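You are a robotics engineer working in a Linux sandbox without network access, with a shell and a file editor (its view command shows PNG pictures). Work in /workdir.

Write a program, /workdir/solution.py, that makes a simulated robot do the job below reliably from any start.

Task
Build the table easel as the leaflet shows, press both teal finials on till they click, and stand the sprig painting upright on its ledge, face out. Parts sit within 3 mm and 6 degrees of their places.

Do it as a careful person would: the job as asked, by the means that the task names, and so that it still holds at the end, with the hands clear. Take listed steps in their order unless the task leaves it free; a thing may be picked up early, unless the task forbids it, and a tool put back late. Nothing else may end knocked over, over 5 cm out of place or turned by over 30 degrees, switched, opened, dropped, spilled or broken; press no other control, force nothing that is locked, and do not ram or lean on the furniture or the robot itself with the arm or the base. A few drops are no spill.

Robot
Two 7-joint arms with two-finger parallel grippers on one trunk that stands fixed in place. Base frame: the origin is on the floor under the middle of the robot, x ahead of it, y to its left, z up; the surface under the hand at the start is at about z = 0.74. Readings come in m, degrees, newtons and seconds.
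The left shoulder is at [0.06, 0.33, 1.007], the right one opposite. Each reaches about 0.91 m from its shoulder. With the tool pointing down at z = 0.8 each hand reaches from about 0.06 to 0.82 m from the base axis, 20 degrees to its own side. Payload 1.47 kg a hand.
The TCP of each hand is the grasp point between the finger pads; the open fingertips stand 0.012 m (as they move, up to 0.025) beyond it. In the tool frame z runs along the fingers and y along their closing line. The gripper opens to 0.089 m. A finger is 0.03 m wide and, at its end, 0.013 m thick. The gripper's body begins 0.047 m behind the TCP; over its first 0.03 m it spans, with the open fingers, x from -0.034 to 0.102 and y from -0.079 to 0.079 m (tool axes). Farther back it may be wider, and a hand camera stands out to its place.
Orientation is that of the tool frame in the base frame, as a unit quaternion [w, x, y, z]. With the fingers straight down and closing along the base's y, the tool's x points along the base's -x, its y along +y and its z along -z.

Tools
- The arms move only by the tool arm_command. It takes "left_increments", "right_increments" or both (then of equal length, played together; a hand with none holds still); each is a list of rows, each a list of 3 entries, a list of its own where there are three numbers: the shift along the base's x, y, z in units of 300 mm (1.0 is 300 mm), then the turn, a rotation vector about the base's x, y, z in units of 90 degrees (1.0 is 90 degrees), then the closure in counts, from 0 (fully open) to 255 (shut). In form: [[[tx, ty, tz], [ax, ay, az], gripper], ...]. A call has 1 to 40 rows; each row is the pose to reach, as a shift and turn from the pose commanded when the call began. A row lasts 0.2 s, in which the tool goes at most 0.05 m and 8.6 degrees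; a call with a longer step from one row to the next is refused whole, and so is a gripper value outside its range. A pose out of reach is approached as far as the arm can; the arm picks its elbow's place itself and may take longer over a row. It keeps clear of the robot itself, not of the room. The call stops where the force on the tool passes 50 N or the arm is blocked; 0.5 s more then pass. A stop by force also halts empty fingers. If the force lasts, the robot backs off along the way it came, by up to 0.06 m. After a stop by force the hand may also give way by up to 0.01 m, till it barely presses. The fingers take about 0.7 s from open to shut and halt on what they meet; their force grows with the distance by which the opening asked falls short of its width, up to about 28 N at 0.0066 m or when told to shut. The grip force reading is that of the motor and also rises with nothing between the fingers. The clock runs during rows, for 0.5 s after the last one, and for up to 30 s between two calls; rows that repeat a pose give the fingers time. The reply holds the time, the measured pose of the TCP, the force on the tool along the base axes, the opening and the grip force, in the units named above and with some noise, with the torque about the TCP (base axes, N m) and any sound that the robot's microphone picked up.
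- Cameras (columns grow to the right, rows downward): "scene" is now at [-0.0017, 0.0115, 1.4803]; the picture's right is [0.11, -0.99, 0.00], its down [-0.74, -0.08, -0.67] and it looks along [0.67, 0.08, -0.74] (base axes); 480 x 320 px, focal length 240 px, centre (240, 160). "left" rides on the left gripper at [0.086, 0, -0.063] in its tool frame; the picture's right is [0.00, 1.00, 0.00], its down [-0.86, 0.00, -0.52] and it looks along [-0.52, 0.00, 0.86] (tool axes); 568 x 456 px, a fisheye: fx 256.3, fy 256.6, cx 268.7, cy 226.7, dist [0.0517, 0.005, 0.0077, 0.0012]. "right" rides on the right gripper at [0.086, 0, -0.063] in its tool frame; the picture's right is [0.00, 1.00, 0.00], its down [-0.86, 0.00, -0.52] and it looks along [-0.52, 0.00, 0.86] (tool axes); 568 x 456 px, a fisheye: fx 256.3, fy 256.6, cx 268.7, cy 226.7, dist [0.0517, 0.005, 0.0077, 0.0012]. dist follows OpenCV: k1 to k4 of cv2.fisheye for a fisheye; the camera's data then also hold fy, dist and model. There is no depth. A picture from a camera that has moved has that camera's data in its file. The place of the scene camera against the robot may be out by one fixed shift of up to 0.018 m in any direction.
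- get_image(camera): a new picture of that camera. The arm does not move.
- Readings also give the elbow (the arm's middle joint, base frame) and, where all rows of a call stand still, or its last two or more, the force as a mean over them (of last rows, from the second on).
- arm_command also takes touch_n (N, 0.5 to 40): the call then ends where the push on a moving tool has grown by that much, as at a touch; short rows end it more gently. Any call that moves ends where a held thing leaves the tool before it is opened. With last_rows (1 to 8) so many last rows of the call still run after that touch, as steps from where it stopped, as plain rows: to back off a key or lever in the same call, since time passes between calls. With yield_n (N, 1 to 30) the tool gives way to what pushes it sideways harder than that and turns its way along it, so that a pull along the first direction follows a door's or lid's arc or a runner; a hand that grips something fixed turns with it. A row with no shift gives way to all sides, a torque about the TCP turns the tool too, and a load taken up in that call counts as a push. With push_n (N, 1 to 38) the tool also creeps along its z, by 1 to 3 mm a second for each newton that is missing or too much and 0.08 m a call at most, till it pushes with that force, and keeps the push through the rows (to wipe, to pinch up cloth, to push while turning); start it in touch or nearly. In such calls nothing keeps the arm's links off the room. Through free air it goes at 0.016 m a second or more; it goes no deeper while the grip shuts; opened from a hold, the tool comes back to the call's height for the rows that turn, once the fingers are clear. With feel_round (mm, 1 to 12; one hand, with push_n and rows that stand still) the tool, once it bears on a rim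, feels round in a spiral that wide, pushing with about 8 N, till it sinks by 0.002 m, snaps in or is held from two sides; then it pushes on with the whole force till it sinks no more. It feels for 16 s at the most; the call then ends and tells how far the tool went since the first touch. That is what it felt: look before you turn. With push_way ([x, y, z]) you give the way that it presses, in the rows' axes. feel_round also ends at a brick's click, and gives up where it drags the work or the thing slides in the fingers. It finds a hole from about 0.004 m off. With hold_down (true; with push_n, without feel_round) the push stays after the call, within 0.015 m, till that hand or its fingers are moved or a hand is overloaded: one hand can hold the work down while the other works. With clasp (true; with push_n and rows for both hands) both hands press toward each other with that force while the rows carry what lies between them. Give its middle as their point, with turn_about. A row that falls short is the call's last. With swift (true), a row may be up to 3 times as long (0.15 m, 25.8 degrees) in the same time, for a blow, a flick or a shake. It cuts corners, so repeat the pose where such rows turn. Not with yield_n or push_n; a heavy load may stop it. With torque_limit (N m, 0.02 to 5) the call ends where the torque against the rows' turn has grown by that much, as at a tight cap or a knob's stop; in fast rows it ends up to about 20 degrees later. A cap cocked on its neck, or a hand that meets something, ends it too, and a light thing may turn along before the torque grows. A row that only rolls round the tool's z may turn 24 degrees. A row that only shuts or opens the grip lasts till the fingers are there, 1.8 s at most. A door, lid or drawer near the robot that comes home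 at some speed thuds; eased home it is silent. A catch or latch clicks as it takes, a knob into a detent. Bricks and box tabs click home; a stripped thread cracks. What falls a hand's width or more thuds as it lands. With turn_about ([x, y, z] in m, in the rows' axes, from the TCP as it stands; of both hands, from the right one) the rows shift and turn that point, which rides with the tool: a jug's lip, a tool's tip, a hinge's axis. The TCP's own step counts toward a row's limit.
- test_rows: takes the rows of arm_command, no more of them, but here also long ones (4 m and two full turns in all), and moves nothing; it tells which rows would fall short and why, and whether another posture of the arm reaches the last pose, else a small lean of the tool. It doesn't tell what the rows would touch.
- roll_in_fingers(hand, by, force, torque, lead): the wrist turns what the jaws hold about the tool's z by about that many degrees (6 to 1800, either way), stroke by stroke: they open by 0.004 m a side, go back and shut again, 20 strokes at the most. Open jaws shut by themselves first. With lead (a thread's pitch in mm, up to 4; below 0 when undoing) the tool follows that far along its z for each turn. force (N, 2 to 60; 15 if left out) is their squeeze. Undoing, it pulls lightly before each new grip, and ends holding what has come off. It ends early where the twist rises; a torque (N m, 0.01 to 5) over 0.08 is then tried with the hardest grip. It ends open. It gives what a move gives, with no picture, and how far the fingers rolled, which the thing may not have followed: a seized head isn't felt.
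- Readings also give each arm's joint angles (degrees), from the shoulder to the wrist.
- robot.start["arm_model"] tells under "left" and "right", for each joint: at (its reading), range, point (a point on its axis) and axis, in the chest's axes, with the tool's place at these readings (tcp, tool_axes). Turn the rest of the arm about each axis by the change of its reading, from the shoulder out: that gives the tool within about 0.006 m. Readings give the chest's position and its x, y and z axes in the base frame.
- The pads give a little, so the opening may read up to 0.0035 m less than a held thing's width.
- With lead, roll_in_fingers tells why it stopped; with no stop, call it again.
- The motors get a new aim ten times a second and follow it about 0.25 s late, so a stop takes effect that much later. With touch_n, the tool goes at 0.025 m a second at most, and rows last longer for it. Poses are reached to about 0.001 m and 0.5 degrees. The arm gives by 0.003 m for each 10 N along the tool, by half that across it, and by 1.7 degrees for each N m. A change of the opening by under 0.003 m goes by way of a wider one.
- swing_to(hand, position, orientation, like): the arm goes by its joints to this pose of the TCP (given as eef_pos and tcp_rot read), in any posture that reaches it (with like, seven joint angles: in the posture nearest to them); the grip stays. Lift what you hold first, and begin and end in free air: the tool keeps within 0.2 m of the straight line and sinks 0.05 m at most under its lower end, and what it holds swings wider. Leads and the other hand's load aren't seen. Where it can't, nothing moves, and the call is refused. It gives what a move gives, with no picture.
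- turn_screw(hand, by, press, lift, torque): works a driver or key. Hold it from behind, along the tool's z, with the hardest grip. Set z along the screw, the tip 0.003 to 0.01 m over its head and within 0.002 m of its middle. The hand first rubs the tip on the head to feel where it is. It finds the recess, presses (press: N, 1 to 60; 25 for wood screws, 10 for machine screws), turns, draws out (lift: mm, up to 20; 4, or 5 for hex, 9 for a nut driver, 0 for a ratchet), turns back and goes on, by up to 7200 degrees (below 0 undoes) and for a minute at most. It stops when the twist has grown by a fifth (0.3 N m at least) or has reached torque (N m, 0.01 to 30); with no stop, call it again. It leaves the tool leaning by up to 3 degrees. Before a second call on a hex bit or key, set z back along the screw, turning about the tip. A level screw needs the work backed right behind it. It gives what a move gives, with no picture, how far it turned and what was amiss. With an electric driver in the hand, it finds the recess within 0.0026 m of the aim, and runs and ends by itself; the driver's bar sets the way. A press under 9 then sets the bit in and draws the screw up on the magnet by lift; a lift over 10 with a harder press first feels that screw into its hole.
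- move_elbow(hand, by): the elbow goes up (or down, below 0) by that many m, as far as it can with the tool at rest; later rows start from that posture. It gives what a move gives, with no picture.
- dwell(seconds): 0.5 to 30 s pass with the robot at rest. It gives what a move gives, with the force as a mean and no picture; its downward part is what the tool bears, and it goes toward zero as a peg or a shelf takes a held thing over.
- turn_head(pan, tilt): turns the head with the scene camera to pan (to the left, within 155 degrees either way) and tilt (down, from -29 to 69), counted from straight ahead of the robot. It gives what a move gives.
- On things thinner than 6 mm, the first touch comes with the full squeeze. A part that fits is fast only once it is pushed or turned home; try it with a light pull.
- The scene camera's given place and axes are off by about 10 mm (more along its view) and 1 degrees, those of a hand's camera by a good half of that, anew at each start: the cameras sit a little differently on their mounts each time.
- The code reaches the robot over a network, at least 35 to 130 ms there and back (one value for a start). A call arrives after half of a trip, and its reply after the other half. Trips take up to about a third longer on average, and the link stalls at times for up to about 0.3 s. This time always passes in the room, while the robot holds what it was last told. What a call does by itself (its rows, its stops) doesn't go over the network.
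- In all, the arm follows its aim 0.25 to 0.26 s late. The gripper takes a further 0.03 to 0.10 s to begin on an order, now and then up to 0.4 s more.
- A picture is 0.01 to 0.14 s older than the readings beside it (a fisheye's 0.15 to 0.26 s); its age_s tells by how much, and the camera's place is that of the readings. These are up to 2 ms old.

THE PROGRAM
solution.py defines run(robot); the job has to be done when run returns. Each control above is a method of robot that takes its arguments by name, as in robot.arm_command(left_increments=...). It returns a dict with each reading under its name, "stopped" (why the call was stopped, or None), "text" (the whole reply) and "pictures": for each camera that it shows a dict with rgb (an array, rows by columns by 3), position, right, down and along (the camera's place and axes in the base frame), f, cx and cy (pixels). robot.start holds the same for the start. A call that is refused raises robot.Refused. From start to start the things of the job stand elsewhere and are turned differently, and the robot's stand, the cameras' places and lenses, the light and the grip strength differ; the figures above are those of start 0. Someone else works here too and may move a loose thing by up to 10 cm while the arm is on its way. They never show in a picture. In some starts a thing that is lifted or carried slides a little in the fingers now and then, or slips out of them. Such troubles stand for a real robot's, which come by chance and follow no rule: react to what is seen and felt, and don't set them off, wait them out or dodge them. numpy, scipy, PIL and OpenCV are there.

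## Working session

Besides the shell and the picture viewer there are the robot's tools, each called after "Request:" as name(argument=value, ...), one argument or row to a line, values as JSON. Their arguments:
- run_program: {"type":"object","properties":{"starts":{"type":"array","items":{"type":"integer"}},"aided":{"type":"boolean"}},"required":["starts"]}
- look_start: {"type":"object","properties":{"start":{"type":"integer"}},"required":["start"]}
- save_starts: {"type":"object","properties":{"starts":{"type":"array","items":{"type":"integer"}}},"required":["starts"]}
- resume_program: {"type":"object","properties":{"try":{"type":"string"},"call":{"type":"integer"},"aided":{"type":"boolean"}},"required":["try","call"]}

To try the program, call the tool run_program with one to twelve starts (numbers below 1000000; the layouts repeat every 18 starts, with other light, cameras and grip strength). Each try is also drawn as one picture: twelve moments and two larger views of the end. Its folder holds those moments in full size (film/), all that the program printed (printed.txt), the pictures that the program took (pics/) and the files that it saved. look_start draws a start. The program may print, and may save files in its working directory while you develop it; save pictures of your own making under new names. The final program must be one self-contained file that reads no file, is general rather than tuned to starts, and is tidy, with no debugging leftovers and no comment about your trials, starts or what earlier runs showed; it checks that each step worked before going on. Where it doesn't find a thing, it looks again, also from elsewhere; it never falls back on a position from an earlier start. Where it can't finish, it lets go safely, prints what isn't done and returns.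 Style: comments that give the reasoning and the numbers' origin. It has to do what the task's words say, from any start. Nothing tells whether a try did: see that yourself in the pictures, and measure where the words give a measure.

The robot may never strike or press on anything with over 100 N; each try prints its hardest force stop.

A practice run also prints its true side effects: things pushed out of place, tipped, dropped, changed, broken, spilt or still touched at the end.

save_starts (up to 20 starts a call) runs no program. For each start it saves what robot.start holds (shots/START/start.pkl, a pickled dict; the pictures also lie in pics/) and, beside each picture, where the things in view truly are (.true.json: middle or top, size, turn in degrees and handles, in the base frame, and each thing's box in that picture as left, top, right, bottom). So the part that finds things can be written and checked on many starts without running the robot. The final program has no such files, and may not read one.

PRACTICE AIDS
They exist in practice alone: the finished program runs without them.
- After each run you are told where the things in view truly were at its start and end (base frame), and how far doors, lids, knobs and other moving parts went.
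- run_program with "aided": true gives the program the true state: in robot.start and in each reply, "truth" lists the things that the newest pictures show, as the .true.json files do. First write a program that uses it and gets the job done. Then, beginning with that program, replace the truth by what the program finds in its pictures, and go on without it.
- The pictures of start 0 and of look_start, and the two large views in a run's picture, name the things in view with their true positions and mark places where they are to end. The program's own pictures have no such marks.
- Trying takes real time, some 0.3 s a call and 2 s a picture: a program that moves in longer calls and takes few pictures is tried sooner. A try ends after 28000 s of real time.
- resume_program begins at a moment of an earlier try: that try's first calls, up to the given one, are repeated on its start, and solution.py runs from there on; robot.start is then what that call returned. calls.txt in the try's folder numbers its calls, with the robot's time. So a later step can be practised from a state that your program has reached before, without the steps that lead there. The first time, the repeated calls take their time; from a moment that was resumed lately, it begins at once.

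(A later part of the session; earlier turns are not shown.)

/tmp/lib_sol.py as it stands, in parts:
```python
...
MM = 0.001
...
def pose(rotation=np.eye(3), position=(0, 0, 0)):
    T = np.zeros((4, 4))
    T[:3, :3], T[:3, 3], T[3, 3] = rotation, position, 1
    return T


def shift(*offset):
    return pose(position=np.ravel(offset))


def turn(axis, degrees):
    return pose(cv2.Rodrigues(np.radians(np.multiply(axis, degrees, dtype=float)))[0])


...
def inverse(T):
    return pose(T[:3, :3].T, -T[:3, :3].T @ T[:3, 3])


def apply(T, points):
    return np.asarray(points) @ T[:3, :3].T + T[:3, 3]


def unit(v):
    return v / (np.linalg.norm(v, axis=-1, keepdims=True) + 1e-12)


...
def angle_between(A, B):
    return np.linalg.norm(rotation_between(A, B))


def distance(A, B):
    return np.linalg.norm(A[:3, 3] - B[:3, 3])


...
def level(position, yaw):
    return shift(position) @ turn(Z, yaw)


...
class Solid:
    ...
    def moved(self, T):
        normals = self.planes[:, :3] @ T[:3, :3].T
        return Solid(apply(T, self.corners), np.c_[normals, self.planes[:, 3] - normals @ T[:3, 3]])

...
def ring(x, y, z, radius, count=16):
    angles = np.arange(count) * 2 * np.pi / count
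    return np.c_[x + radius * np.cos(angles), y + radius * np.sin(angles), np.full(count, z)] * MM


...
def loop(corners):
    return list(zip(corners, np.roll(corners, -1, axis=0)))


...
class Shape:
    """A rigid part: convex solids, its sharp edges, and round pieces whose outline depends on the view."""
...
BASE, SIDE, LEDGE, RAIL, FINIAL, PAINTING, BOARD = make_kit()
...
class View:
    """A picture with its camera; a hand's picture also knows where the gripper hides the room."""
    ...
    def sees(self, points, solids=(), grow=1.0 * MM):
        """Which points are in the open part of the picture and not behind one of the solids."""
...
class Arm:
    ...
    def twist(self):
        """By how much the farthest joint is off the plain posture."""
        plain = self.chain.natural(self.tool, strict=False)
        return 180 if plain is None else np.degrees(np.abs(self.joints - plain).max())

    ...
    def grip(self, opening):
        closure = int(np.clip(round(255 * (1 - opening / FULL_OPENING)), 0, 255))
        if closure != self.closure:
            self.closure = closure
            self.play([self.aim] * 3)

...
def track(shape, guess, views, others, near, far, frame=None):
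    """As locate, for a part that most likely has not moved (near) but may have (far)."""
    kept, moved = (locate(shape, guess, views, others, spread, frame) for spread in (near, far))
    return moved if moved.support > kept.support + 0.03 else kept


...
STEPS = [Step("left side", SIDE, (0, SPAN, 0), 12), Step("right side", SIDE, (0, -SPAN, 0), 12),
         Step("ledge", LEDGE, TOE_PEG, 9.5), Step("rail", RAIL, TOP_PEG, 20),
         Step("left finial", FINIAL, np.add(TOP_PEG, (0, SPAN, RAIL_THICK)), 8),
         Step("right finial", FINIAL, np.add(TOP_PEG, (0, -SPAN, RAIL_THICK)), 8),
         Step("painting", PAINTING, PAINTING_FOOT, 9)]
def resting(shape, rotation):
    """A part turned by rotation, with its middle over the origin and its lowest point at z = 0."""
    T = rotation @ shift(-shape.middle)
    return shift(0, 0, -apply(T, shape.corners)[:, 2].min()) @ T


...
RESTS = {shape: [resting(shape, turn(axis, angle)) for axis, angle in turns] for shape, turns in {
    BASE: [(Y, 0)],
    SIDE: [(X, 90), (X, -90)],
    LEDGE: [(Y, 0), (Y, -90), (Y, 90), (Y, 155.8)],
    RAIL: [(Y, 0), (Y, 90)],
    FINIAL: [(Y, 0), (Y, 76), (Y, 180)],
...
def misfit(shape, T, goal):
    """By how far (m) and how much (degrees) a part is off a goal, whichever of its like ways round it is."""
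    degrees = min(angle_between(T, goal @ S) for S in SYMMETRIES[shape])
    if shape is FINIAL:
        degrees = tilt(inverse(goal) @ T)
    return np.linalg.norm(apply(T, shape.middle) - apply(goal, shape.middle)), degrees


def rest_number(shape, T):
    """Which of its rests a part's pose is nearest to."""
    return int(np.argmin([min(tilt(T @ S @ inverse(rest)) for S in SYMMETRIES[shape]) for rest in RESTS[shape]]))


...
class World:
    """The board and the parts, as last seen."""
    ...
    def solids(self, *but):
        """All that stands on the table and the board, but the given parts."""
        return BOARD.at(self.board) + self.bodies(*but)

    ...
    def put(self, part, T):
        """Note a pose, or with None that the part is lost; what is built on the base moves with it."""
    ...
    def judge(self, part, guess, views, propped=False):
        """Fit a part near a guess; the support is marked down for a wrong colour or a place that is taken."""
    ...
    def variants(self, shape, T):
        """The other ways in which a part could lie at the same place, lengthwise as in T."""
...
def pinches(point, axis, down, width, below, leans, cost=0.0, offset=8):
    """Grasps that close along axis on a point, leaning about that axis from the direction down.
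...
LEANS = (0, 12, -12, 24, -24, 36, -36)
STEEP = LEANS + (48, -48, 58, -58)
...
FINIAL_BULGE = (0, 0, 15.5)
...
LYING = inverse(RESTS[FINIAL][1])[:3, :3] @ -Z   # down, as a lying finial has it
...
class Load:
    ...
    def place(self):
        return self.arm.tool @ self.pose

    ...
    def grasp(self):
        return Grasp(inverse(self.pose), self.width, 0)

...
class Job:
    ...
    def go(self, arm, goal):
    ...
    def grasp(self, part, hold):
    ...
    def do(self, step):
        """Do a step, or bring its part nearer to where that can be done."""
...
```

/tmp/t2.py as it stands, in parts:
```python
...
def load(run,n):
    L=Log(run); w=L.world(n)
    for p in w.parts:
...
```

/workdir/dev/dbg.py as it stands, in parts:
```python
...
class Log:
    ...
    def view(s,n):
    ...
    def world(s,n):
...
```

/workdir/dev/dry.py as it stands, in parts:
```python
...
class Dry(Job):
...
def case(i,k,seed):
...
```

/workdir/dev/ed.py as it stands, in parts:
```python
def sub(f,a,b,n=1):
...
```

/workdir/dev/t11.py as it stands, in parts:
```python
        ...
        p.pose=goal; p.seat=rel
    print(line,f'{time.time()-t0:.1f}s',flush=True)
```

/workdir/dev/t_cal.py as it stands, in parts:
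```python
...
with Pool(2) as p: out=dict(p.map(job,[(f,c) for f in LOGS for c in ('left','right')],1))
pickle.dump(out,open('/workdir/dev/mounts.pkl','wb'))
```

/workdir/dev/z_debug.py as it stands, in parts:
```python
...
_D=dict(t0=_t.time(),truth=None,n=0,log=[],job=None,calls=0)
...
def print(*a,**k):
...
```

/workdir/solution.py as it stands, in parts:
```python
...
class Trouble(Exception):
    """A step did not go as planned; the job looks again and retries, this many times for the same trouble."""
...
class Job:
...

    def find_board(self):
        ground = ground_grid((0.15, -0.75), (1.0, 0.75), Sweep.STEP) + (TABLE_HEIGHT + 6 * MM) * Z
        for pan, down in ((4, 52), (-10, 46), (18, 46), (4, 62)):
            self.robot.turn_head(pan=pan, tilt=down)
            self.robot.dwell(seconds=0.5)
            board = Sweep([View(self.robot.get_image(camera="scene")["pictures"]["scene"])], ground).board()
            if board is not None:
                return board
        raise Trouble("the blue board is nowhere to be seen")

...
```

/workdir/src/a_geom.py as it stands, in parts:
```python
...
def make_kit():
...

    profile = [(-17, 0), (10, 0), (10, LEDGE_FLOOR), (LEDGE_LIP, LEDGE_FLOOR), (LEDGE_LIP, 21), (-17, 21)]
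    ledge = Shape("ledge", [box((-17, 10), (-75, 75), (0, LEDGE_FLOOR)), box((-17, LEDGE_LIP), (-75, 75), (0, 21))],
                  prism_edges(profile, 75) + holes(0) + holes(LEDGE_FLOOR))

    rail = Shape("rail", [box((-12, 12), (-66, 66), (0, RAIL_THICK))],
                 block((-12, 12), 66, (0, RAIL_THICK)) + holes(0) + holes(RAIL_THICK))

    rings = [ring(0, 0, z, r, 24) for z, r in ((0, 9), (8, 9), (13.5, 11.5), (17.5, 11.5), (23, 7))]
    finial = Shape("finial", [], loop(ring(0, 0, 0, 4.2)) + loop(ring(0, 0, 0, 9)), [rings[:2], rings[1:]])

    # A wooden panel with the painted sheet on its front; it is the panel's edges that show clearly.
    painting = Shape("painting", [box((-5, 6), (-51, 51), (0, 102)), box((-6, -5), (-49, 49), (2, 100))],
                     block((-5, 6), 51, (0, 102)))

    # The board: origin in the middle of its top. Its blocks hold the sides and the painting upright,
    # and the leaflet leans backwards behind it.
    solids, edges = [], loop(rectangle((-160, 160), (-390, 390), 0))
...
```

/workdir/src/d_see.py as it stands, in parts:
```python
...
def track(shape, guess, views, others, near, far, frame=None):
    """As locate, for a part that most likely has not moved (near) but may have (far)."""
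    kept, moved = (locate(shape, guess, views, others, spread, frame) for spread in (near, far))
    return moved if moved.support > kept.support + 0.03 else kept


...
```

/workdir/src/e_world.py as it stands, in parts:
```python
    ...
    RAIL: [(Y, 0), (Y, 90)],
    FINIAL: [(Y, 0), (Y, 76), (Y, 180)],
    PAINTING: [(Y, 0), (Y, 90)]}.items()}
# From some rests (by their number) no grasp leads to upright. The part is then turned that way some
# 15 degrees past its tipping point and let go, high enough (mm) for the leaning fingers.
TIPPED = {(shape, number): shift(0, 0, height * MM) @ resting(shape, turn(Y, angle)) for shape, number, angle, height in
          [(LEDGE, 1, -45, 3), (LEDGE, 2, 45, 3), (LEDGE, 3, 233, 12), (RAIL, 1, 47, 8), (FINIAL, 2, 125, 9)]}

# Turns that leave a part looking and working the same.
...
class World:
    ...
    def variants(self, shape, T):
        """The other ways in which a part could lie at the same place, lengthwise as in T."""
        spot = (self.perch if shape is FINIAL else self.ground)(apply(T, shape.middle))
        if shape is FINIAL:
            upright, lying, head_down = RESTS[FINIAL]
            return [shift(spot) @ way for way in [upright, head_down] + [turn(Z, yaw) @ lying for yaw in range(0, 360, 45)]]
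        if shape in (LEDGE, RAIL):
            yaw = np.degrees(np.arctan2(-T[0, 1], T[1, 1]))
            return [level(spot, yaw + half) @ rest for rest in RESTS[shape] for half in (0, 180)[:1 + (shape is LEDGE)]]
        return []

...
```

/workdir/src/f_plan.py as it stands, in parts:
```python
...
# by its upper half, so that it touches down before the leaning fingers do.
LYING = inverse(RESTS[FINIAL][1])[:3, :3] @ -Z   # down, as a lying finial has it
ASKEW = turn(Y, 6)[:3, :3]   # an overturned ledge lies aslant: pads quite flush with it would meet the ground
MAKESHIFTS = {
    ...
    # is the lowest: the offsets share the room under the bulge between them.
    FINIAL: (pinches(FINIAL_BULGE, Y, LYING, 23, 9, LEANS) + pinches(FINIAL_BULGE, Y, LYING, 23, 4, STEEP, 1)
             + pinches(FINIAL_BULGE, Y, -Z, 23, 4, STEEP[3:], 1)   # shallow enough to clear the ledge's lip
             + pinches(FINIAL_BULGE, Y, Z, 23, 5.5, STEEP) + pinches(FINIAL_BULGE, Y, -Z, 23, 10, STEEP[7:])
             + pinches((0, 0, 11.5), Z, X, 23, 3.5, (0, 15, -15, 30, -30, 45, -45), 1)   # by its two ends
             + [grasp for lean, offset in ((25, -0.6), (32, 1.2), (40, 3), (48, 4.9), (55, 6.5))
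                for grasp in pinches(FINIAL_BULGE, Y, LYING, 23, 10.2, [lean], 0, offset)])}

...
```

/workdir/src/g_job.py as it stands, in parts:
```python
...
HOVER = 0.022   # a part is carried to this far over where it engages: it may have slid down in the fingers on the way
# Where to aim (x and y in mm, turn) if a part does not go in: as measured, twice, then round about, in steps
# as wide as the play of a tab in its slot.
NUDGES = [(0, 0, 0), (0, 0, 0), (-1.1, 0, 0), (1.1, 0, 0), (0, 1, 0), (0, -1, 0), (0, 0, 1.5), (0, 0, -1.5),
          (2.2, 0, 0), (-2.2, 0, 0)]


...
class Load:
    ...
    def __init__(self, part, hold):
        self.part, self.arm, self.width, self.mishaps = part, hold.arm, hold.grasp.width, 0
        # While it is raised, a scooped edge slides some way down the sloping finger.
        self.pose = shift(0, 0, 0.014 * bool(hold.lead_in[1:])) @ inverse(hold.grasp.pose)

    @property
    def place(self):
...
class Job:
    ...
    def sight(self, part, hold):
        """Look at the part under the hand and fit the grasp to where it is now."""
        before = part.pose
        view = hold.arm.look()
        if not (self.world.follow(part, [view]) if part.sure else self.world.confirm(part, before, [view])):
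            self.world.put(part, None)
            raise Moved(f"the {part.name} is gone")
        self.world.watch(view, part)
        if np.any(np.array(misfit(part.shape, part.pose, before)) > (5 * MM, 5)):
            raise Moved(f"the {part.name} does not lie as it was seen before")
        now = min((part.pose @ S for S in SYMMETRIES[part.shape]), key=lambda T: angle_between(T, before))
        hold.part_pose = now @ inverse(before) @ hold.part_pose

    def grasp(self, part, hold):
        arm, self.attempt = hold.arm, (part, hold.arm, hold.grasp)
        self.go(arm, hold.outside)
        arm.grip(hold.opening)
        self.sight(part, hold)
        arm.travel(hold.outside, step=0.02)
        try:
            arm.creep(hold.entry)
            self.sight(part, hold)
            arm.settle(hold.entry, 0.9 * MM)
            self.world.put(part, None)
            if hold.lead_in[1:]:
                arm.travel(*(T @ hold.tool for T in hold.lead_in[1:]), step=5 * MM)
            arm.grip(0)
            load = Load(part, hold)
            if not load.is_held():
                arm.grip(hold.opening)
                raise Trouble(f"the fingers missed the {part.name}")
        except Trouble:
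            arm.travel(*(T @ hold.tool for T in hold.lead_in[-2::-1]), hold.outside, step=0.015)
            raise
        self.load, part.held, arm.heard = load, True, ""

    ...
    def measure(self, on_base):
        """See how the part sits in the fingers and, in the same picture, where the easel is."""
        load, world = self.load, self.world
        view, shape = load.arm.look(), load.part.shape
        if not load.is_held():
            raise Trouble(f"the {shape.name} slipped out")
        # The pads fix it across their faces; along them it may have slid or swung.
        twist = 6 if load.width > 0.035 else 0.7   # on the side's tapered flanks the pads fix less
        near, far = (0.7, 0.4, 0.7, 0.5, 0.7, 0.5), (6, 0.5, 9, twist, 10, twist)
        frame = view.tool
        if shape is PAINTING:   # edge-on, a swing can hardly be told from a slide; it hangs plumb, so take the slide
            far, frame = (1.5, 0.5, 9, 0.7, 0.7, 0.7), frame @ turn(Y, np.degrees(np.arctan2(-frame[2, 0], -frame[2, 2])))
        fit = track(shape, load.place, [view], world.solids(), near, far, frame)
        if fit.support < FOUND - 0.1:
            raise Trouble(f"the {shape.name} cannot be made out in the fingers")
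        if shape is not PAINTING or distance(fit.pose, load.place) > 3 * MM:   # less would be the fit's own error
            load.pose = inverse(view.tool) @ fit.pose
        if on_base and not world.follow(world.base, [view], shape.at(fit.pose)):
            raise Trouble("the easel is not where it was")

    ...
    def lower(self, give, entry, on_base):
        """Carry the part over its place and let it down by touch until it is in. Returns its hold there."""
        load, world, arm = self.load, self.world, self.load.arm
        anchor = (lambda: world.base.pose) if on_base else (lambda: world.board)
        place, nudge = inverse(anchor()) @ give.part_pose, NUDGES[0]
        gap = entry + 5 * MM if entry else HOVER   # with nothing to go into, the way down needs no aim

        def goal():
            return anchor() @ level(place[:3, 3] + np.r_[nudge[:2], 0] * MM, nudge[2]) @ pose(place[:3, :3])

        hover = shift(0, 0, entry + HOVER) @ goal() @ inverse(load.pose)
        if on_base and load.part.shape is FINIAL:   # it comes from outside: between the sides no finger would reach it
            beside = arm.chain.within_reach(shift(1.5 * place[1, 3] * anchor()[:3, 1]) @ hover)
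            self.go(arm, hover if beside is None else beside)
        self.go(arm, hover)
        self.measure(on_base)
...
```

```bash
cd /workdir && cp -r src /tmp/src_v7 && cat dev/ed.py && cat > /tmp/e1.py <<'E'
import sys; sys.path.insert(0,'/workdir/dev')
from ed import sub
sub('a','''((0, 9), (8, 9), (13.5, 11.5), (17.5, 11.5), (23, 7))]
    finial = Shape("finial", [], loop(ring(0, 0, 0, 4.2)) + loop(ring(0, 0, 0, 9)), [rings[:2], rings[1:]])''',
'''((0, 8.8), (8.3, 8.8), (13, 11.5), (17.5, 11.5), (23, 6.8))]
    finial = Shape("finial", [], loop(ring(0, 0, 0, 4.2)) + loop(ring(0, 0, 0, 8.8)), [rings[:2], rings[1:]])''')
sub('e','FINIAL: [(Y, 0), (Y, 76), (Y, 180)],','FINIAL: [(Y, 0), (Y, 77), (Y, 131), (Y, 180)],')
sub('e','''# 15 degrees past its tipping point and let go, high enough (mm) for the leaning fingers.
TIPPED = {(shape, number): shift(0, 0, height * MM) @ resting(shape, turn(Y, angle)) for shape, number, angle, height in
          [(LEDGE, 1, -45, 3), (LEDGE, 2, 45, 3), (LEDGE, 3, 233, 12), (RAIL, 1, 47, 8), (FINIAL, 2, 125, 9)]}
''','''# 15 degrees past its tipping point and let go, high enough (mm) for the leaning fingers. A finial is
# laid into its next rest.
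TIPPED = {(shape, number): shift(0, 0, height * MM) @ resting(shape, turn(Y, angle))
          for shape, number, angle, height in [(LEDGE, 1, -45, 3), (LEDGE, 2, 45, 3), (LEDGE, 3, 233, 12),
                                               (RAIL, 1, 47, 8), (FINIAL, 2, 77, 0), (FINIAL, 3, 131, 0)]}
''')
sub('e','''            upright, lying, head_down = RESTS[FINIAL]
            return [shift(spot) @ way for way in [upright, head_down] + [turn(Z, yaw) @ lying for yaw in range(0, 360, 45)]]
''','''            upright, *aslant, head_down = RESTS[FINIAL]
            ways = [upright, head_down] + [turn(Z, yaw) @ rest for rest in aslant for yaw in range(0, 360, 45)]
            return [shift(spot) @ way for way in ways]
''')
sub('f','''LYING = inverse(RESTS[FINIAL][1])[:3, :3] @ -Z   # down, as a lying finial has it
''','''ON_FLANK, ON_CROWN = (-rest[2, :3] for rest in RESTS[FINIAL][1:3])   # down, as a finial has it that lies so
''')
sub('f','''    FINIAL: (pinches(FINIAL_BULGE, Y, LYING, 23, 9, LEANS) + pinches(FINIAL_BULGE, Y, LYING, 23, 4, STEEP, 1)
             + pinches(FINIAL_BULGE, Y, -Z, 23, 4, STEEP[3:], 1)   # shallow enough to clear the ledge's lip
             + pinches(FINIAL_BULGE, Y, Z, 23, 5.5, STEEP) + pinches(FINIAL_BULGE, Y, -Z, 23, 10, STEEP[7:])
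''','''    FINIAL: (pinches(FINIAL_BULGE, Y, ON_FLANK, 23, 9.5, STEEP) + pinches(FINIAL_BULGE, Y, ON_CROWN, 23, 8, STEEP, 0, 9)
             + pinches(FINIAL_BULGE, Y, Z, 23, 5.5, STEEP, 1) + pinches(FINIAL_BULGE, Y, -Z, 23, 10, STEEP[7:])
             + pinches(FINIAL_BULGE, Y, ON_FLANK, 23, 4, STEEP, 2)   # shallow enough to clear the ledge's lip
             + pinches(FINIAL_BULGE, Y, -Z, 23, 4, STEEP[3:], 1)
''')
sub('f','for grasp in pinches(FINIAL_BULGE, Y, LYING, 23, 10.2','for grasp in pinches(FINIAL_BULGE, Y, ON_FLANK, 23, 10.2')
sub('d','''    return moved if moved.support > kept.support + 0.03 else kept''','''    chance = max(0.03, 2.5 / max(moved.count, 1))   # the fewer the points, the more a freer fit gains by luck
    return moved if moved.support > kept.support + chance else kept''')
sub('g','''        self.pose = shift(0, 0, 0.014 * bool(hold.lead_in[1:])) @ inverse(hold.grasp.pose)
''','''        self.pose = shift(0, 0, 0.014 * bool(hold.lead_in[1:])) @ inverse(hold.grasp.pose)
        self.anchor = self.pose   # its pose as grasped, or after the last clear slide
''')
sub('g','''        fit = track(shape, load.place, [view], world.solids(), near, far, frame)
''','''        # All pictures of a held part err alike: weighed against the last fit, their error would add up.
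        fit = track(shape, view.tool @ load.anchor, [view], world.solids(), near, far, frame)
''')
sub('g','''        if shape is not PAINTING or distance(fit.pose, load.place) > 3 * MM:   # less would be the fit's own error
            load.pose = inverse(view.tool) @ fit.pose
''','''        seen = inverse(view.tool) @ fit.pose
        if distance(seen, load.anchor) > 3 * MM or angle_between(seen, load.anchor) > 2.5:
            load.anchor = seen
        load.pose = load.anchor if shape is PAINTING else seen   # edge-on, less would be the fit's own error
''')
sub('g','''# Where to aim (x and y in mm, turn) if a part does not go in: as measured, twice, then round about, in steps
# as wide as the play of a tab in its slot.
NUDGES = [(0, 0, 0), (0, 0, 0), (-1.1, 0, 0), (1.1, 0, 0), (0, 1, 0), (0, -1, 0), (0, 0, 1.5), (0, 0, -1.5),
          (2.2, 0, 0), (-2.2, 0, 0)]
''','''# Where to aim (mm along and across the pads, turn) if a part does not go in: as measured, twice, then round
# about, in steps as wide as the play of a tab in its slot. The camera sees least how far along the pads it is.
NUDGES = [(0, 0, 0), (0, 0, 0), (-1.2, 0, 0), (1.2, 0, 0), (0, 1, 0), (0, -1, 0), (-2.4, 0, 0), (2.4, 0, 0),
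          (0, 0, 1.5), (0, 0, -1.5), (-3.6, 0, 0), (3.6, 0, 0)]
''')
sub('g','''        def goal():
            return anchor() @ level(place[:3, 3] + np.r_[nudge[:2], 0] * MM, nudge[2]) @ pose(place[:3, :3])
''','''        across = unit((place @ give.grasp.pose)[:3, 1] * (1, 1, 0))

        def goal():
            offset = (nudge[0] * np.cross(across, Z) + nudge[1] * across) * MM
            return anchor() @ level(place[:3, 3] + offset, nudge[2]) @ pose(place[:3, :3])
''')
sub('g','''HOVER   # with nothing to go into, the way down needs no aim

        across''','''HOVER   # with nothing to go into, the way down needs no aim
        across''')
sub('g','''        if np.any(np.array(misfit(part.shape, part.pose, before)) > (5 * MM, 5)):
            raise Moved''','''        if np.any(np.array(misfit(part.shape, part.pose, before)) > (5 * MM, 15 if part.shape is FINIAL else 5)):
            if part.shape is FINIAL:   # it takes pictures from several sides to tell how it lies
                self.world.put(part, None)
            raise Moved''')
sub('g','''        self.go(arm, hold.outside)
        arm.grip(hold.opening)
        self.sight''','''        self.go(arm, hold.outside)
        if arm.twist() > 50:   # the arm has wound itself up on the way: come again from its rest
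            self.go(arm, hold.outside)
        arm.grip(hold.opening)
        self.sight''')
E
python3 /tmp/e1.py && cat > /tmp/u5.py <<'E'
import sys; sys.path.insert(0,'/workdir/dev')
from dbg import *
import collections
c2=pickle.load(open('/tmp/fin2.pkl','rb')); rng=np.random.default_rng(int(sys.argv[1]))
def V(e,mounts):
    pic=dict(e['pic']); pic['rgb']=cv2.imdecode(pic['rgb'],cv2.IMREAD_COLOR); return View(pic,e['tool'],e['opening'],mounts[e['cam']])
for kind in (0,76,131,180):
    cs=[c for c in c2 if c[2]==kind and c[3]<0.21]; k=0
    for i in rng.permutation(len(cs)):
        run,n,kind,dist,t,e,mounts=cs[i]; v=V(e,mounts); w=World(e['board'])
        for p,(name,T,seat) in zip(w.parts,e['parts']): p.pose=T if name!='finial' else None
        if not v.sees(np.array([t['centre']]),w.solids()).all(): continue
        p=w.parts[-1]; G=shift(t['centre'])@shift(0,0,-0.0115); t0=time.time()
        fits=[w.judge(p,T,[v]) for T in w.variants(FINIAL,G)]
        by=collections.defaultdict(float)
        for f in fits: r=rest_number(FINIAL,f.pose); by[r]=max(by[r],f.support)
        b=max(fits,key=lambda f:f.support); want=(0,76,131,180).index(kind)
        print(kind,run[-6:],n,f'd{dist:.2f} n{b.count}',np.array([by[i] for i in range(4)]),f'margin {by[want]-max(by[i] for i in range(4) if i!=want):+.2f}',(apply(b.pose,FINIAL.middle)-t['centre'])*1000,f'{time.time()-t0:.1f}s',flush=True)
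        k+=1
        if k>=int(sys.argv[2]): break
E
python3 /tmp/u5.py 0 12
```

```text
def sub(f,a,b,n=1):
    f='/workdir/src/'+{'a':'a_geom.py','b':'b_view.py','c':'c_arm.py','d':'d_see.py','e':'e_world.py','f':'f_plan.py','g':'g_job.py'}.get(f,f)
    s=open(f).read(); assert a in s,(f,a); assert n!=1 or s.count(a)==1,(f,a,s.count(a)); open(f,'w').write(s.replace(a,b))
0 tart54 79 d0.12 n69 [0.9  0.66 0.61 0.54] margin +0.24 [-0.48 -0.11 -0.63] 3.4s
0 tart31 45 d0.12 n70 [0.8  0.75 0.65 0.56] margin +0.05 [0.57 0.06 1.31] 3.2s
0 tart24 50 d0.12 n69 [0.84 0.69 0.62 0.54] margin +0.15 [-0.77 -0.18  0.45] 2.9s
0 tart24 54 d0.16 n56 [0.91 0.67 0.67 0.6 ] margin +0.23 [-0.7  -0.45 -0.19] 3.0s
0 tart23 50 d0.12 n70 [0.87 0.69 0.64 0.56] margin +0.18 [0.   1.11 0.58] 3.1s
0 tart33 29 d0.17 n31 [0.86 0.87 0.54 0.44] margin -0.01 [-2.38 -4.38 -0.85] 2.4s
0 tart61 86 d0.15 n57 [0.86 0.67 0.61 0.59] margin +0.19 [-0.25 -0.12  0.18] 3.2s
0 tart54 51 d0.17 n69 [0.86 0.7  0.64 0.57] margin +0.16 [ 0.49  0.49 -0.87] 3.9s
0 tart32 48 d0.11 n68 [0.75 0.68 0.62 0.51] margin +0.07 [0.03 0.06 0.37] 4.2s
0 tart57 36 d0.21 n68 [0.86 0.66 0.63 0.55] margin +0.20 [0.05 0.13 0.06] 4.0s
0 tart58 36 d0.12 n69 [0.81 0.65 0.58 0.56] margin +0.15 [-0.05 -0.11  0.64] 4.2s
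0 tart31 29 d0.16 n44 [0.76 0.58 0.5  0.48] margin +0.17 [-2.21 -1.03  0.02] 4.1s
76 tart58 116 d0.19 n91 [0.48 0.78 0.66 0.51] margin +0.12 [ 0.37 -0.22 -0.75] 4.4s
76 tart58 139 d0.20 n69 [0.57 0.81 0.74 0.57] margin +0.07 [ 0.51 -0.4  -0.25] 4.6s
76 tart58 135 d0.20 n58 [0.65 0.77 0.49 0.65] margin +0.12 [ 0.17 -0.52 -0.51] 4.2s
76 tart58 100 d0.19 n91 [0.61 0.75 0.65 0.54] margin +0.10 [ 0.42 -0.53 -0.57] 5.0s
76 tart58 117 d0.19 n91 [0.6  0.76 0.65 0.53] margin +0.11 [ 0.47 -0.13 -0.59] 4.5s
76 tart61 110 d0.15 n69 [0.59 0.73 0.65 0.59] margin +0.09 [-0.14 -0.41 -0.78] 4.1s
76 tart58 133 d0.19 n90 [0.52 0.81 0.59 0.52] margin +0.21 [ 0.6  -0.22 -0.7 ] 4.2s
76 tart61 112 d0.13 n31 [0.59 0.88 0.62 0.53] margin +0.26 [-1.01  0.22 -0.36] 4.1s
76 tart58 137 d0.20 n60 [0.59 0.81 0.62 0.61] margin +0.20 [-0.54  0.45  0.11] 4.2s
76 tart58 134 d0.19 n91 [0.61 0.72 0.66 0.53] margin +0.06 [ 0.4  -0.66 -0.48] 4.1s
76 tart58 140 d0.15 n44 [0.55 0.9  0.6  0.62] margin +0.27 [-0.83  0.77 -0.22] 4.1s
76 tart61 111 d0.16 n43 [0.52 0.85 0.63 0.46] margin +0.22 [-0.59  0.01 -1.31] 4.2s
131 tart60 168 d0.15 n90 [0.56 0.83 0.86 0.5 ] margin +0.03 [ 1.72 -0.13 -0.09] 4.1s
131 tart60 136 d0.19 n92 [0.64 0.71 0.77 0.51] margin +0.05 [ 0.73  0.64 -1.47] 3.7s
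131 tart60 87 d0.20 n99 [0.48 0.77 0.83 0.45] margin +0.06 [ 0.29 -0.43 -1.08] 3.7s
131 tart60 108 d0.14 n105 [0.64 0.78 0.82 0.45] margin +0.04 [-0.14  0.27 -1.39] 3.7s
131 tart58 98 d0.15 n99 [0.72 0.7  0.86 0.62] margin +0.14 [ 0.26 -0.07  0.92] 3.5s
131 tart60 172 d0.15 n91 [0.58 0.65 0.84 0.58] margin +0.19 [-0.03  0.16 -1.42] 3.8s
131 tart60 94 d0.12 n98 [0.44 0.7  0.85 0.46] margin +0.16 [-0.36  1.1  -0.26] 3.6s
131 tart58 87 d0.20 n98 [0.6  0.79 0.86 0.48] margin +0.07 [ 1.21  0.38 -0.4 ] 4.0s
131 tart61 67 d0.20 n84 [0.5  0.64 0.84 0.4 ] margin +0.19 [-0.1  -0.06 -1.05] 3.9s
131 tart58 108 d0.20 n105 [0.49 0.77 0.86 0.47] margin +0.09 [ 0.15 -0.03 -0.49] 4.2s
131 tart60 149 d0.19 n92 [0.7  0.71 0.8  0.29] margin +0.09 [ 0.85 -1.1  -1.42] 4.1s
131 tart58 112 d0.15 n106 [0.   0.8  0.83 0.55] margin +0.03 [-0.58  0.24 -0.19] 3.5s
180 tart58 80 d0.16 n91 [0.   0.48 0.42 0.71] margin +0.23 [ 0.31 -0.47 -0.08] 3.5s
180 tart61 174 d0.20 n99 [0.58 0.65 0.69 0.75] margin +0.06 [-0.37  0.02 -0.25] 3.8s
180 tart60 89 d0.15 n98 [0.51 0.68 0.67 0.87] margin +0.19 [ 0.49 -0.8  -0.8 ] 4.1s
180 tart60 71 d0.11 n71 [0.4  0.62 0.69 0.68] margin -0.01 [ 3.97 -4.49 -1.36] 3.6s
180 tart60 42 d0.18 n32 [0.86 0.58 0.51 0.78] margin -0.07 [ 1.65 -0.47 -0.63] 3.5s
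180 tart58 89 d0.20 n99 [0.62 0.74 0.68 0.86] margin +0.12 [ 0.74  0.3  -0.09] 3.9s
180 tart58 81 d0.13 n96 [0.   0.58 0.46 0.91] margin +0.33 [ 0.92 -0.75 -0.53] 3.6s
180 tart58 129 d0.12 n98 [0.46 0.55 0.64 0.87] margin +0.22 [-1.47  0.54  0.49] 3.8s
180 tart58 103 d0.15 n106 [0.42 0.61 0.86 0.87] margin +0.01 [-0.34  0.02  0.47] 3.4s
180 tart60 43 d0.19 n99 [0.52 0.66 0.69 0.84] margin +0.14 [ 0.88 -1.17 -0.69] 4.0s
180 tart60 46 d0.11 n70 [0.48 0.62 0.71 0.7 ] margin -0.01 [ 3.42 -5.01 -1.06] 4.1s
180 tart58 88 d0.20 n99 [0.53 0.74 0.67 0.8 ] margin +0.06 [ 0.78 -0.39 -0.25] 4.3s
```

```bash
cd /workdir && cat dev/dry.py; cat /tmp/cfg.py; cat dev/z_inj.py dev/z_nat.py; cat dev/build.sh
```

```text
"""planner coverage without the simulator"""
from data import *
import json, lib_sol as S, collections
SH={'easel side':SIDE,'easel ledge':LEDGE,'easel top rail':RAIL,'sprig painting':PAINTING,'teal finial':FINIAL,'easel base':BASE}
def layout(i):
    th={}
    for f in glob.glob(f'/workdir/shots/{i}/pics/*.true.json'):
        for t in json.load(open(f))['things']: th[t['name'],tuple(t['centre'])]=t
    th=list(th.values()); p=[t for t in th if 'painting' in t['name']][0]['centre']
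    w=World(shift(p[0]-0.075,p[1]+0.28,0.746)); w.base.pose=w.board@w.base.home; free=w.parts[1:]
    for t in sorted(th,key=lambda t:-t['centre'][1]):
        if t['name'] in SH and 'base' not in t['name']:
            q=[p for p in free if p.shape is SH[t['name']]][0]; free.remove(q); q.pose=level(t['centre'],t['yaw']+90)@shift(-q.shape.middle); q.sure=True
    return w
def heightmap(w,part):
    solids=w.solids(part)
    def h(P):
        z=w.ground(P)[:,2]; z[apply(inverse(w.table),P)[:,0]<-0.21]=0
        for s in solids:
            m=((P[:,:2]>s.low[:2])&(P[:,:2]<s.high[:2])).all(1)
            if m.any():
                n=s.planes; num=-(P[m,:2]@n[:,:2].T+n[:,3]); up=n[:,2]>1e-6; dn=n[:,2]<-1e-6; fl=~up&~dn
                top=(num[:,up]/n[up,2]).min(1); bot=(num[:,dn]/n[dn,2]).max(1); ok=(top>=bot)&(num[:,fl]>=0).all(1)
                zz=z[m]; zz[ok]=np.maximum(zz[ok],top[ok]); z[m]=zz
        return z
    return h
def drop(w,part,T):
    """settle from pose T: lowest middle over small tilts"""
    h=heightmap(w,part); sk=np.vstack([s.skin(3*MM) for s in part.shape.solids]); com=sk.mean(0); c=apply(T,com)
    def at(a):
        P=shift(c)@turn(np.r_[a,0],1)@shift(-c)@T; pts=apply(P,sk); return shift(0,0,(h(pts)-pts[:,2]).max())@P
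    a=np.zeros(2); best=apply(at(a),com)[2]
    for step in (4,2,1,.4):
        for _ in range(10):
            o=[(apply(at(a+step*np.array([np.cos(k),np.sin(k)])),com)[2],k) for k in np.arange(12)*np.pi/6]; z,k=min(o)
            if z>best-1e-5: break
            best=z; a=a+step*np.array([np.cos(k),np.sin(k)])
    P=at(a); return P if np.linalg.norm(a)<30 and apply(P,com)[2]<0.746+0.05 else None
class R:
    class Refused(Exception): pass
class Dry(Job):
    def __init__(s,w):
        r=R(); r.start=pickle.load(open('/workdir/shots/0/start.pkl','rb')); Job.__init__(s,r); s.world=w; s.log=[]
        for a in s.arms:
            a.aim=a.rest; a.travel=(lambda *p,a=a,**k:setattr(a,'aim',p[-1])); a.grip=(lambda o,a=a:s.readings.__setitem__(a.name+'_width',o)); a.look=lambda:None; a.twist=lambda:0
    def park(s,arm): arm.aim=arm.rest
    def straighten(s,arm): pass
    def grasp(s,part,hold):
        s.go(hold.arm,hold.outside); hold.arm.aim=hold.tool; s.log+=[f'-scoop{angle_between(hold.part_pose,part.pose):.0f}{hold.arm.name[0]}']*(len(hold.lead_in)>1); hold.arm.grip(hold.grasp.width)
        s.world.put(part,None); s.load=Load(part,hold); part.held=True; s.log.append(f'pick{180-tilt(hold.tool):.0f}')
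    def pick(s,part,hold): s.grasp(part,hold); hold.arm.aim=shift(0,0,LIFT)@hold.arm.aim
    def lower(s,give,entry,on_base):
        s.go(give.arm,shift(0,0,entry+HOVER)@give.tool); give.arm.aim=give.tool; s.log.append(f'put{180-tilt(give.tool):.0f}'); return give
    def release(s,o,back):
        s.load.part.held=False; s.load=None; s.busy.grip(o); s.busy.aim=s.busy.aim@shift(0,0,-back)
    def press(s,step): pass
    def tip_back(s): pass
    def audit(s): pass
    def find(s,part):
        if part.pose is None: part.pose=s.true
        part.sure=True
World.follow=lambda *a:True; World.review=lambda *a,**k:True
def setup(i,k):
    w=layout(i)
    for step in STEPS[:k+1]:
        goal=w.base.pose@step.final; p=min((p for p in w.parts if p.shape is step.shape and p.step is None),key=lambda p:distance(p.pose,goal))
        if step is not STEPS[k]: w.adopt(p,step,goal)
    return w,p,goal
def case(i,k,seed):
    rng=np.random.default_rng([i,k,seed]); w,p,goal=setup(i,k)
    for _ in range(200):
        a,b=apply(p.pose,p.shape.middle),apply(goal,p.shape.middle); c=a+(b-a)*rng.random()+rng.normal(size=3)*(0.06 if p.shape is not LEDGE else 0.035)
        if apply(inverse(w.board),c)[0]<-0.17 or apply(inverse(w.board),c)[0]>0.15: continue
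        rests=RESTS[p.shape] if p.shape is not PAINTING else [resting(PAINTING,turn(Y,a)) for a in (90,-90)]
        if p.shape is SIDE: rests=rests+[resting(SIDE,turn(Y,a)) for a in (94.2,-111)]
        T=drop(w,p,level(c,rng.random()*360 if p.shape is not PAINTING else rng.normal()*15)@rests[rng.integers(len(rests))])
        if T is not None and not(p.shape is FINIAL and w.settled(FINIAL,T) is T): p.pose=w.settled(p.shape,T); p.sure=True; return w,p
def plot(w,size=1.0,extra=()):
    im=np.full((int(460*size),int(900*size),3),255,np.uint8)
    def px(P): q=apply(inverse(w.board),P); return np.c_[450-q[:,1]*1000,230-q[:,0]*1000]*size
    for sol,col in [(w.slabs()[1],(200,220,255))]+[(s,(150,150,150)) for s in BOARD.at(w.board)[:-1]]+[(s,(180,120,60) if p.seat is not None or p is w.base else (220,40,40)) for p in w.parts if p.pose is not None for s in p.shape.at(p.pose)]+[(s,(0,160,0)) for s in extra]:
        hull=cv2.convexHull(px(sol.corners).astype(np.int32)); cv2.fillPoly(im,[hull],col); cv2.polylines(im,[hull],True,(0,0,0))
    return im
def attempt(w,p,k):
    j=Dry(w)
    def push(hold,way,length):
        j.go(hold.arm,hold.tool@shift(0,0,-hold.back)); j.log.append(f'push{length*1000:.0f}')
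        T=drop(w,p,shift(way*length)@p.pose)
        if T is None: raise Trouble('ends high')
        j.true=w.settled(p.shape,T)
    j.push=push
    def set_down(give):
        Job.set_down(j,give)
        if p.pose is None and p.shape is PAINTING: j.true=give.part_pose
        elif p.pose is None:
            T=give.part_pose; n={(LEDGE,3):1,(FINIAL,2):1}.get((p.shape,j.was),0); c=w.ground(apply(T,p.shape.middle)); j.log.append('ttip')
            j.true=min((level(c,yaw)@RESTS[p.shape][n] for yaw in range(0,360,5)),key=lambda P:misfit(p.shape,P,T)[1])
    j.set_down=set_down
    try:
        for _ in range(16):
            if p.pose is None: j.find(p)
            j.was=rest_number(p.shape,p.pose)
            with contextlib.suppress(Cramped): j.do(STEPS[k])
            if STEPS[k] not in w.open_steps(): return 'ok',j.log
        return 'loop',j.log
    except Trouble as t: return str(t),j.log
if __name__=='__main__':
    ks=[int(c) for c in sys.argv[1]]; seeds=range(int(sys.argv[2])); ims=[]
    for k in ks:
        C=collections.Counter(); t0=time.time()
        for i in range(18):
            for seed in seeds:
                c=case(i,k,seed)
                if c is None: continue
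                w,p=c; im=plot(w,0.4); T=p.pose; t1=time.time(); r,log=attempt(w,p,k); C[r if r!='ok' else 'ok '+''.join(x[1] for x in log if x[:3]!='put')]+=1
                if r!='ok' or time.time()-t1>60:
                    print(' ',k,i,seed,r,log,(apply(T,p.shape.middle)*1000).round(),f'tilt {tilt(T):.0f} {time.time()-t1:.0f}s',flush=True); cv2.putText(im,f'{k} {i} {seed} t{tilt(T):.0f}',(2,14),0,0.5,(0,0,0)); ims.append(im)
        print(STEPS[k].name,dict(C),f'{time.time()-t0:.0f}s',flush=True)
    if ims: sheet('/tmp/dry%s.png'%sys.argv[1],ims[:24])
def logged(run,n):
    from dbg import Log
    L=Log(run); w=L.world(n)
    for p in w.parts:
        p.sure=True
        if p.seat is not None: p.step=min((s for s in STEPS if s.shape is p.shape),key=lambda s:distance(s.final,p.seat))
    return L,w
_D['cap']=2400; _D['most']=2
_D['drops']=dict(finial=0.8)
Trouble.patience=6
_D['cap']=2000
_D['drops']=dict(side=0.15,ledge=0.45,rail=0.3,finial=0.2,painting=0.2)
_D['cap']=2700
#!/bin/bash
cd /workdir; cat src/*.py "$@" > solution.py
```

```bash
cd /workdir && sed -i 's/n={(LEDGE,3):1,(FINIAL,2):1}/n={(LEDGE,3):1}/' dev/dry.py && cd dev && time timeout 560 python3 dry.py 45 2 2>&1 | tail -30
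```

```text
  4 0 0 the left arm has no clear way [] [664.  49. 758.] tilt 0 26s
  4 1 1 the left arm has no clear way [] [638. 134. 757.] tilt 77 37s
  4 6 0 ends high ['push30'] [531.  95. 776.] tilt 180 36s
real	9m20.039s
user	9m7.185s
sys	0m0.614s
```

```bash
cd /workdir/dev && cat > /tmp/u6.py <<'E'
import sys; sys.path.insert(0,'/workdir/dev')
from dry import *
import traceback,cProfile,pstats
w,p=case(0,4,0); j=Dry(w)
pr=cProfile.Profile(); pr.enable()
try: j.do(STEPS[4])
except Trouble: traceback.print_exc()
pr.disable(); pstats.Stats(pr).sort_stats('cumtime').print_stats(14)
print(j.log, w.base.pose[:3,3], p.pose)
E
python3 /tmp/u6.py 2>&1 | cut -c1-150 | grep -v "^$" | head -60; top -bn1 | head -12
```

```text
Traceback (most recent call last):
  File "/tmp/lib_sol.py", line 1967, in go
    poses = self.way_to(arm, goal)
  File "/tmp/lib_sol.py", line 1944, in way_to
    raise Trouble(f"the {arm.name} arm has no clear way")
lib_sol.Trouble: the left arm has no clear way
During handling of the above exception, another exception occurred:
Traceback (most recent call last):
  File "/tmp/u6.py", line 6, in <module>
    try: j.do(STEPS[4])
         ~~~~^^^^^^^^^^
  File "/tmp/lib_sol.py", line 2350, in do
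    return self.regrasp(part, end)
           ~~~~~~~~~~~~^^^^^^^^^^^
  File "/tmp/lib_sol.py", line 2330, in regrasp
    self.pick(part, holds[0])
    ~~~~~~~~~^^^^^^^^^^^^^^^^
  File "/workdir/dev/dry.py", line 51, in pick
    def pick(s,part,hold): s.grasp(part,hold); hold.arm.aim=shift(0,0,LIFT)@hold.arm.aim
                           ~~~~~~~^^^^^^^^^^^
  File "/workdir/dev/dry.py", line 49, in grasp
    s.go(hold.arm,hold.outside); hold.arm.aim=hold.tool; s.log+=[f'-scoop{angle_between(hold.part_pose,part.pose):.0f}{hold.arm.name[0]}']*(len(hold.l
    ~~~~^^^^^^^^^^^^^^^^^^^^^^^
  File "/tmp/lib_sol.py", line 1972, in go
    poses = self.way_to(arm, goal)
  File "/tmp/lib_sol.py", line 1944, in way_to
    raise Trouble(f"the {arm.name} arm has no clear way")
lib_sol.Trouble: the left arm has no clear way
         4650291 function calls (4650125 primitive calls) in 32.549 seconds
   Ordered by: cumulative time
   List reduced from 391 to 14 due to restriction <14>
   ncalls  tottime  percall  cumtime  percall filename:lineno(function)
        1    0.002    0.002   32.551   32.551 /tmp/lib_sol.py:2334(do)
        1    0.000    0.000   26.724   26.724 /tmp/lib_sol.py:2306(regrasp)
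      397    0.069    0.000   18.357    0.046 /tmp/lib_sol.py:1658(best)
     5174    0.749    0.000   17.897    0.003 /tmp/lib_sol.py:1670(test)
        5    0.012    0.002   13.128    2.626 /tmp/lib_sol.py:1799(route)
      247    0.074    0.000   11.997    0.049 /tmp/lib_sol.py:1822(exit_from)
    18868    5.159    0.000   11.662    0.001 /tmp/lib_sol.py:331(clearance)
        2    0.000    0.000   11.118    5.559 /tmp/lib_sol.py:1666(usable)
        5    0.007    0.001   11.118    2.224 /tmp/lib_sol.py:1668(<genexpr>)
     2176    1.586    0.001   10.077    0.005 /tmp/lib_sol.py:500(solve)
        1    0.000    0.000    9.425    9.425 /workdir/dev/dry.py:51(pick)
        1    0.000    0.000    9.425    9.425 /workdir/dev/dry.py:48(grasp)
        1    0.000    0.000    9.425    9.425 /tmp/lib_sol.py:1961(go)
        2    0.000    0.000    9.425    4.713 /tmp/lib_sol.py:1938(way_to)
[] [0.58 0.1  0.76] [[1.   0.   0.   0.66]
 [0.   1.   0.   0.05]
 [0.   0.   1.   0.75]
 [0.   0.   0.   1.  ]]
top - 02:03:08 up  9:29,  0 users,  load average: 0.85, 0.92, 0.81
Tasks: 71 total, 1 running, 70 sleep, 0 d-sleep, 0 stopped, 0 zombie
%Cpu(s):  0.0 us,  2.4 sy,  0.0 ni, 95.2 id,  0.0 wa,  0.0 hi,  0.0 si,  2.4 st 
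MiB Mem :   3987.3 total,   3460.7 free,    354.8 used,    399.4 buff/cache     
MiB Swap:      0.0 total,      0.0 free,      0.0 used.   3632.4 avail Mem 

  PID USER      PR  NI    VIRT    RES    SHR S  %CPU  %MEM     TIME+ COMMAND
 6354 agent     20   0    8484   5564   3308 R   4.9   0.1   0:00.01 top
    1 root      10 -10   68332  13748   9836 S   0.0   0.3   2:31.54 process_a+
    2 root      20   0       0      0      0 S   0.0   0.0   0:00.01 kthreadd
    3 root      20   0       0      0      0 S   0.0   0.0   0:00.00 pool_work+
    4 root       0 -20       0      0      0 I   0.0   0.0   0:00.00 kworker/R+
```

```bash
cd /workdir && cat > /tmp/e2.py <<'E'
import sys; sys.path.insert(0,'/workdir/dev')
from ed import sub
sub('g','''        self.go(arm, hold.outside)
        if arm.twist() > 50:   # the arm has wound itself up on the way: come again from its rest
            self.go(arm, hold.outside)
        arm.grip(hold.opening)
        self.sight''','''        self.approach(hold)
        self.sight''')
sub('g','''        self.go(arm, hold.outside)
        arm.grip(0)
        if not arm.feel''','''        self.approach(hold)
        if not arm.feel''')
sub('g','''    def find_board(self):''','''    def approach(self, hold):
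        """Bring a hand before a hold, on the way no wider open than the plan had it."""
        arm = hold.arm
        if arm.opening > hold.opening:
            arm.grip(hold.opening)
        self.go(arm, hold.outside)
        if arm.twist() > 50:   # the arm has wound itself up on the way: come again from its rest
            self.go(arm, hold.outside)
        arm.grip(hold.opening)

    def find_board(self):''')
sub('/workdir/dev/dry.py'.replace('/workdir/src/','').replace('/workdir/','../'),'s.go(hold.arm,hold.outside); hold.arm.aim=hold.tool','s.approach(hold); hold.arm.aim=hold.tool')
E
python3 /tmp/e2.py && cat > /tmp/cfg.py <<'E'
_D['cap']=2100; _D['most']=1
_D['drops']=dict(finial=1.0)
Trouble.patience=5
E
dev/build.sh dev/z_debug.py /tmp/cfg.py && python3 -c "import ast;ast.parse(open('solution.py').read())"
```

```text
(no output)
```

Request:
run_program(
  starts=[62,63,64,65],
  aided=true,
)

```text
start 62: the program ran to its end; ended at 931 s after 323 calls; force stops 0; side effects: none; picture: runs/047_start62/film.png
truly, at the start (base frame, m): easel side middle [0.432, 0.29, 0.841], turned -90.0 degrees; easel side middle [0.432, -0.09, 0.841], turned -90.0 degrees; easel ledge middle [0.445, 0.393, 0.756], turned -17.0 degrees; easel top rail middle [0.411, -0.02, 0.752], turned -168.0 degrees; sprig painting middle [0.567, -0.18, 0.801], turned -90.0 degrees; teal finial middle [0.318, 0.104, 0.751], turned 18.0 degrees; teal finial middle [0.431, -0.176, 0.757], turned 168.0 degrees; easel base middle [0.432, 0.1, 0.755], turned -90.0 degrees; blue project board middle [0.492, 0.1, 0.754], turned -90.0 degrees; table easel leaflet middle [0.762, 0.1, 0.873], turned -90.0 degrees
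truly, at the end (base frame, m): easel side middle [0.431, 0.142, 0.843], turned -90.0 degrees; easel side middle [0.432, 0.058, 0.843], turned -89.0 degrees; easel ledge middle [0.399, 0.099, 0.796], turned -90.0 degrees; easel top rail middle [0.456, 0.1, 0.92], turned -90.0 degrees; sprig painting middle [0.417, 0.099, 0.848], turned -90.0 degrees; teal finial middle [0.456, 0.142, 0.938], turned -98.0 degrees; teal finial middle [0.456, 0.058, 0.938], turned -107.0 degrees; red t-shirt middle [0.462, -0.65, 0.742]
Trying again: the part slipped out.
INJECT drop of finial at row 4/7
Trying again: injected drop.
INJECT drop of finial at row 14/17
Trying again: injected drop.
The easel is built and the painting stands on it.
end, clock

start 63: the program ran to its end; ended at 727 s after 247 calls; force stops 0; side effects: none; picture: runs/047_start63/film.png
truly, at the start (base frame, m): easel side middle [0.481, 0.19, 0.841], turned -90.0 degrees; easel side middle [0.482, -0.19, 0.841], turned -90.0 degrees; easel ledge middle [0.481, 0.373, 0.756], turned -117.0 degrees; easel top rail middle [0.668, -0.033, 0.752], turned 107.0 degrees; sprig painting middle [0.617, -0.28, 0.801], turned -90.0 degrees; teal finial middle [0.353, 0.07, 0.751], turned -127.0 degrees; teal finial middle [0.613, -0.158, 0.757], turned 126.0 degrees; easel base middle [0.482, 0.0, 0.755], turned -90.0 degrees; blue project board middle [0.542, 0.0, 0.754], turned -90.0 degrees; table easel leaflet middle [0.812, 0.0, 0.873], turned -90.0 degrees
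truly, at the end (base frame, m): easel side middle [0.481, 0.042, 0.843], turned -90.0 degrees; easel side middle [0.481, -0.042, 0.843], turned -90.0 degrees; easel ledge middle [0.449, 0.0, 0.796], turned -90.0 degrees; easel top rail middle [0.505, 0.0, 0.92], turned 91.0 degrees; sprig painting middle [0.467, 0.0, 0.848], turned -90.0 degrees; teal finial middle [0.506, 0.042, 0.938], turned -143.0 degrees; teal finial middle [0.506, -0.042, 0.938], turned 141.0 degrees
INJECT drop of finial at row 8/11
Trying again: injected drop.
INJECT drop of finial at row 9/12
Trying again: injected drop.
The easel is built and the painting stands on it.
end, clock

start 64: the program ran to its end; ended at 1109 s after 342 calls; force stops 0; side effects: none; picture: runs/047_start64/film.png
truly, at the start (base frame, m): easel side middle [0.531, 0.24, 0.841], turned -90.0 degrees; easel side middle [0.532, -0.14, 0.841], turned -90.0 degrees; easel ledge middle [0.703, 0.274, 0.756], turned -120.0 degrees; easel top rail middle [0.669, 0.023, 0.752], turned 98.0 degrees; sprig painting middle [0.667, -0.23, 0.801], turned -90.0 degrees; teal finial middle [0.442, 0.084, 0.757], turned -63.0 degrees; teal finial middle [0.527, -0.254, 0.757], turned 178.0 degrees; red t-shirt middle [0.562, -0.7, 0.742]; easel base middle [0.532, 0.05, 0.755], turned -90.0 degrees; blue project board middle [0.592, 0.05, 0.754], turned -90.0 degrees; table easel leaflet middle [0.862, 0.05, 0.873], turned -90.0 degrees
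truly, at the end (base frame, m): easel side middle [0.532, 0.092, 0.843], turned -90.0 degrees; easel side middle [0.532, 0.008, 0.843], turned -90.0 degrees; easel ledge middle [0.501, 0.05, 0.796], turned -90.0 degrees; easel top rail middle [0.557, 0.051, 0.92], turned 90.0 degrees; sprig painting middle [0.667, -0.23, 0.801], turned -90.0 degrees; teal finial middle [0.413, 0.085, 0.751], turned -34.0 degrees; teal finial middle [0.527, -0.254, 0.757], turned 178.0 degrees
Trying again: the part slipped out.
INJECT drop of finial at row 7/10
Trying again: injected drop.
Trying again: the fingers missed the finial.
Trying again: the fingers missed the finial.
Trying again: the fingers missed the finial.
Trying again: the fingers missed the finial.
Trying again: the fingers missed the finial.
Stopped: the fingers missed the finial.
Not done: left finial, right finial, painting.
end, clock

start 65: the program ran to its end; ended at 888 s after 318 calls; force stops 0; side effects: none; picture: runs/047_start65/film.png
truly, at the start (base frame, m): easel side middle [0.432, 0.29, 0.841], turned -90.0 degrees; easel side middle [0.432, -0.09, 0.841], turned -90.0 degrees; easel ledge middle [0.57, 0.445, 0.756], turned -23.0 degrees; easel top rail middle [0.586, 0.154, 0.752], turned -102.0 degrees; sprig painting middle [0.567, -0.18, 0.801], turned -90.0 degrees; teal finial middle [0.41, 0.338, 0.757], turned -46.0 degrees; teal finial middle [0.548, -0.096, 0.757], turned 132.0 degrees; easel base middle [0.432, 0.1, 0.755], turned -90.0 degrees; blue project board middle [0.492, 0.1, 0.754], turned -90.0 degrees; table easel leaflet middle [0.764, 0.096, 0.873], turned -90.0 degrees
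truly, at the end (base frame, m): easel side middle [0.431, 0.142, 0.843], turned -90.0 degrees; easel side middle [0.431, 0.058, 0.843], turned -90.0 degrees; easel ledge middle [0.399, 0.099, 0.796], turned -90.0 degrees; easel top rail middle [0.455, 0.1, 0.92], turned -90.0 degrees; sprig painting middle [0.417, 0.1, 0.848], turned -90.0 degrees; teal finial middle [0.456, 0.058, 0.938], turned 47.0 degrees; teal finial middle [0.455, 0.142, 0.938], turned 163.0 degrees; red t-shirt middle [0.462, -0.65, 0.742]
INJECT drop of finial at row 9/12
Trying again: injected drop.
INJECT drop of finial at row 13/16
Trying again: injected drop.
The easel is built and the painting stands on it.
end, clock
```

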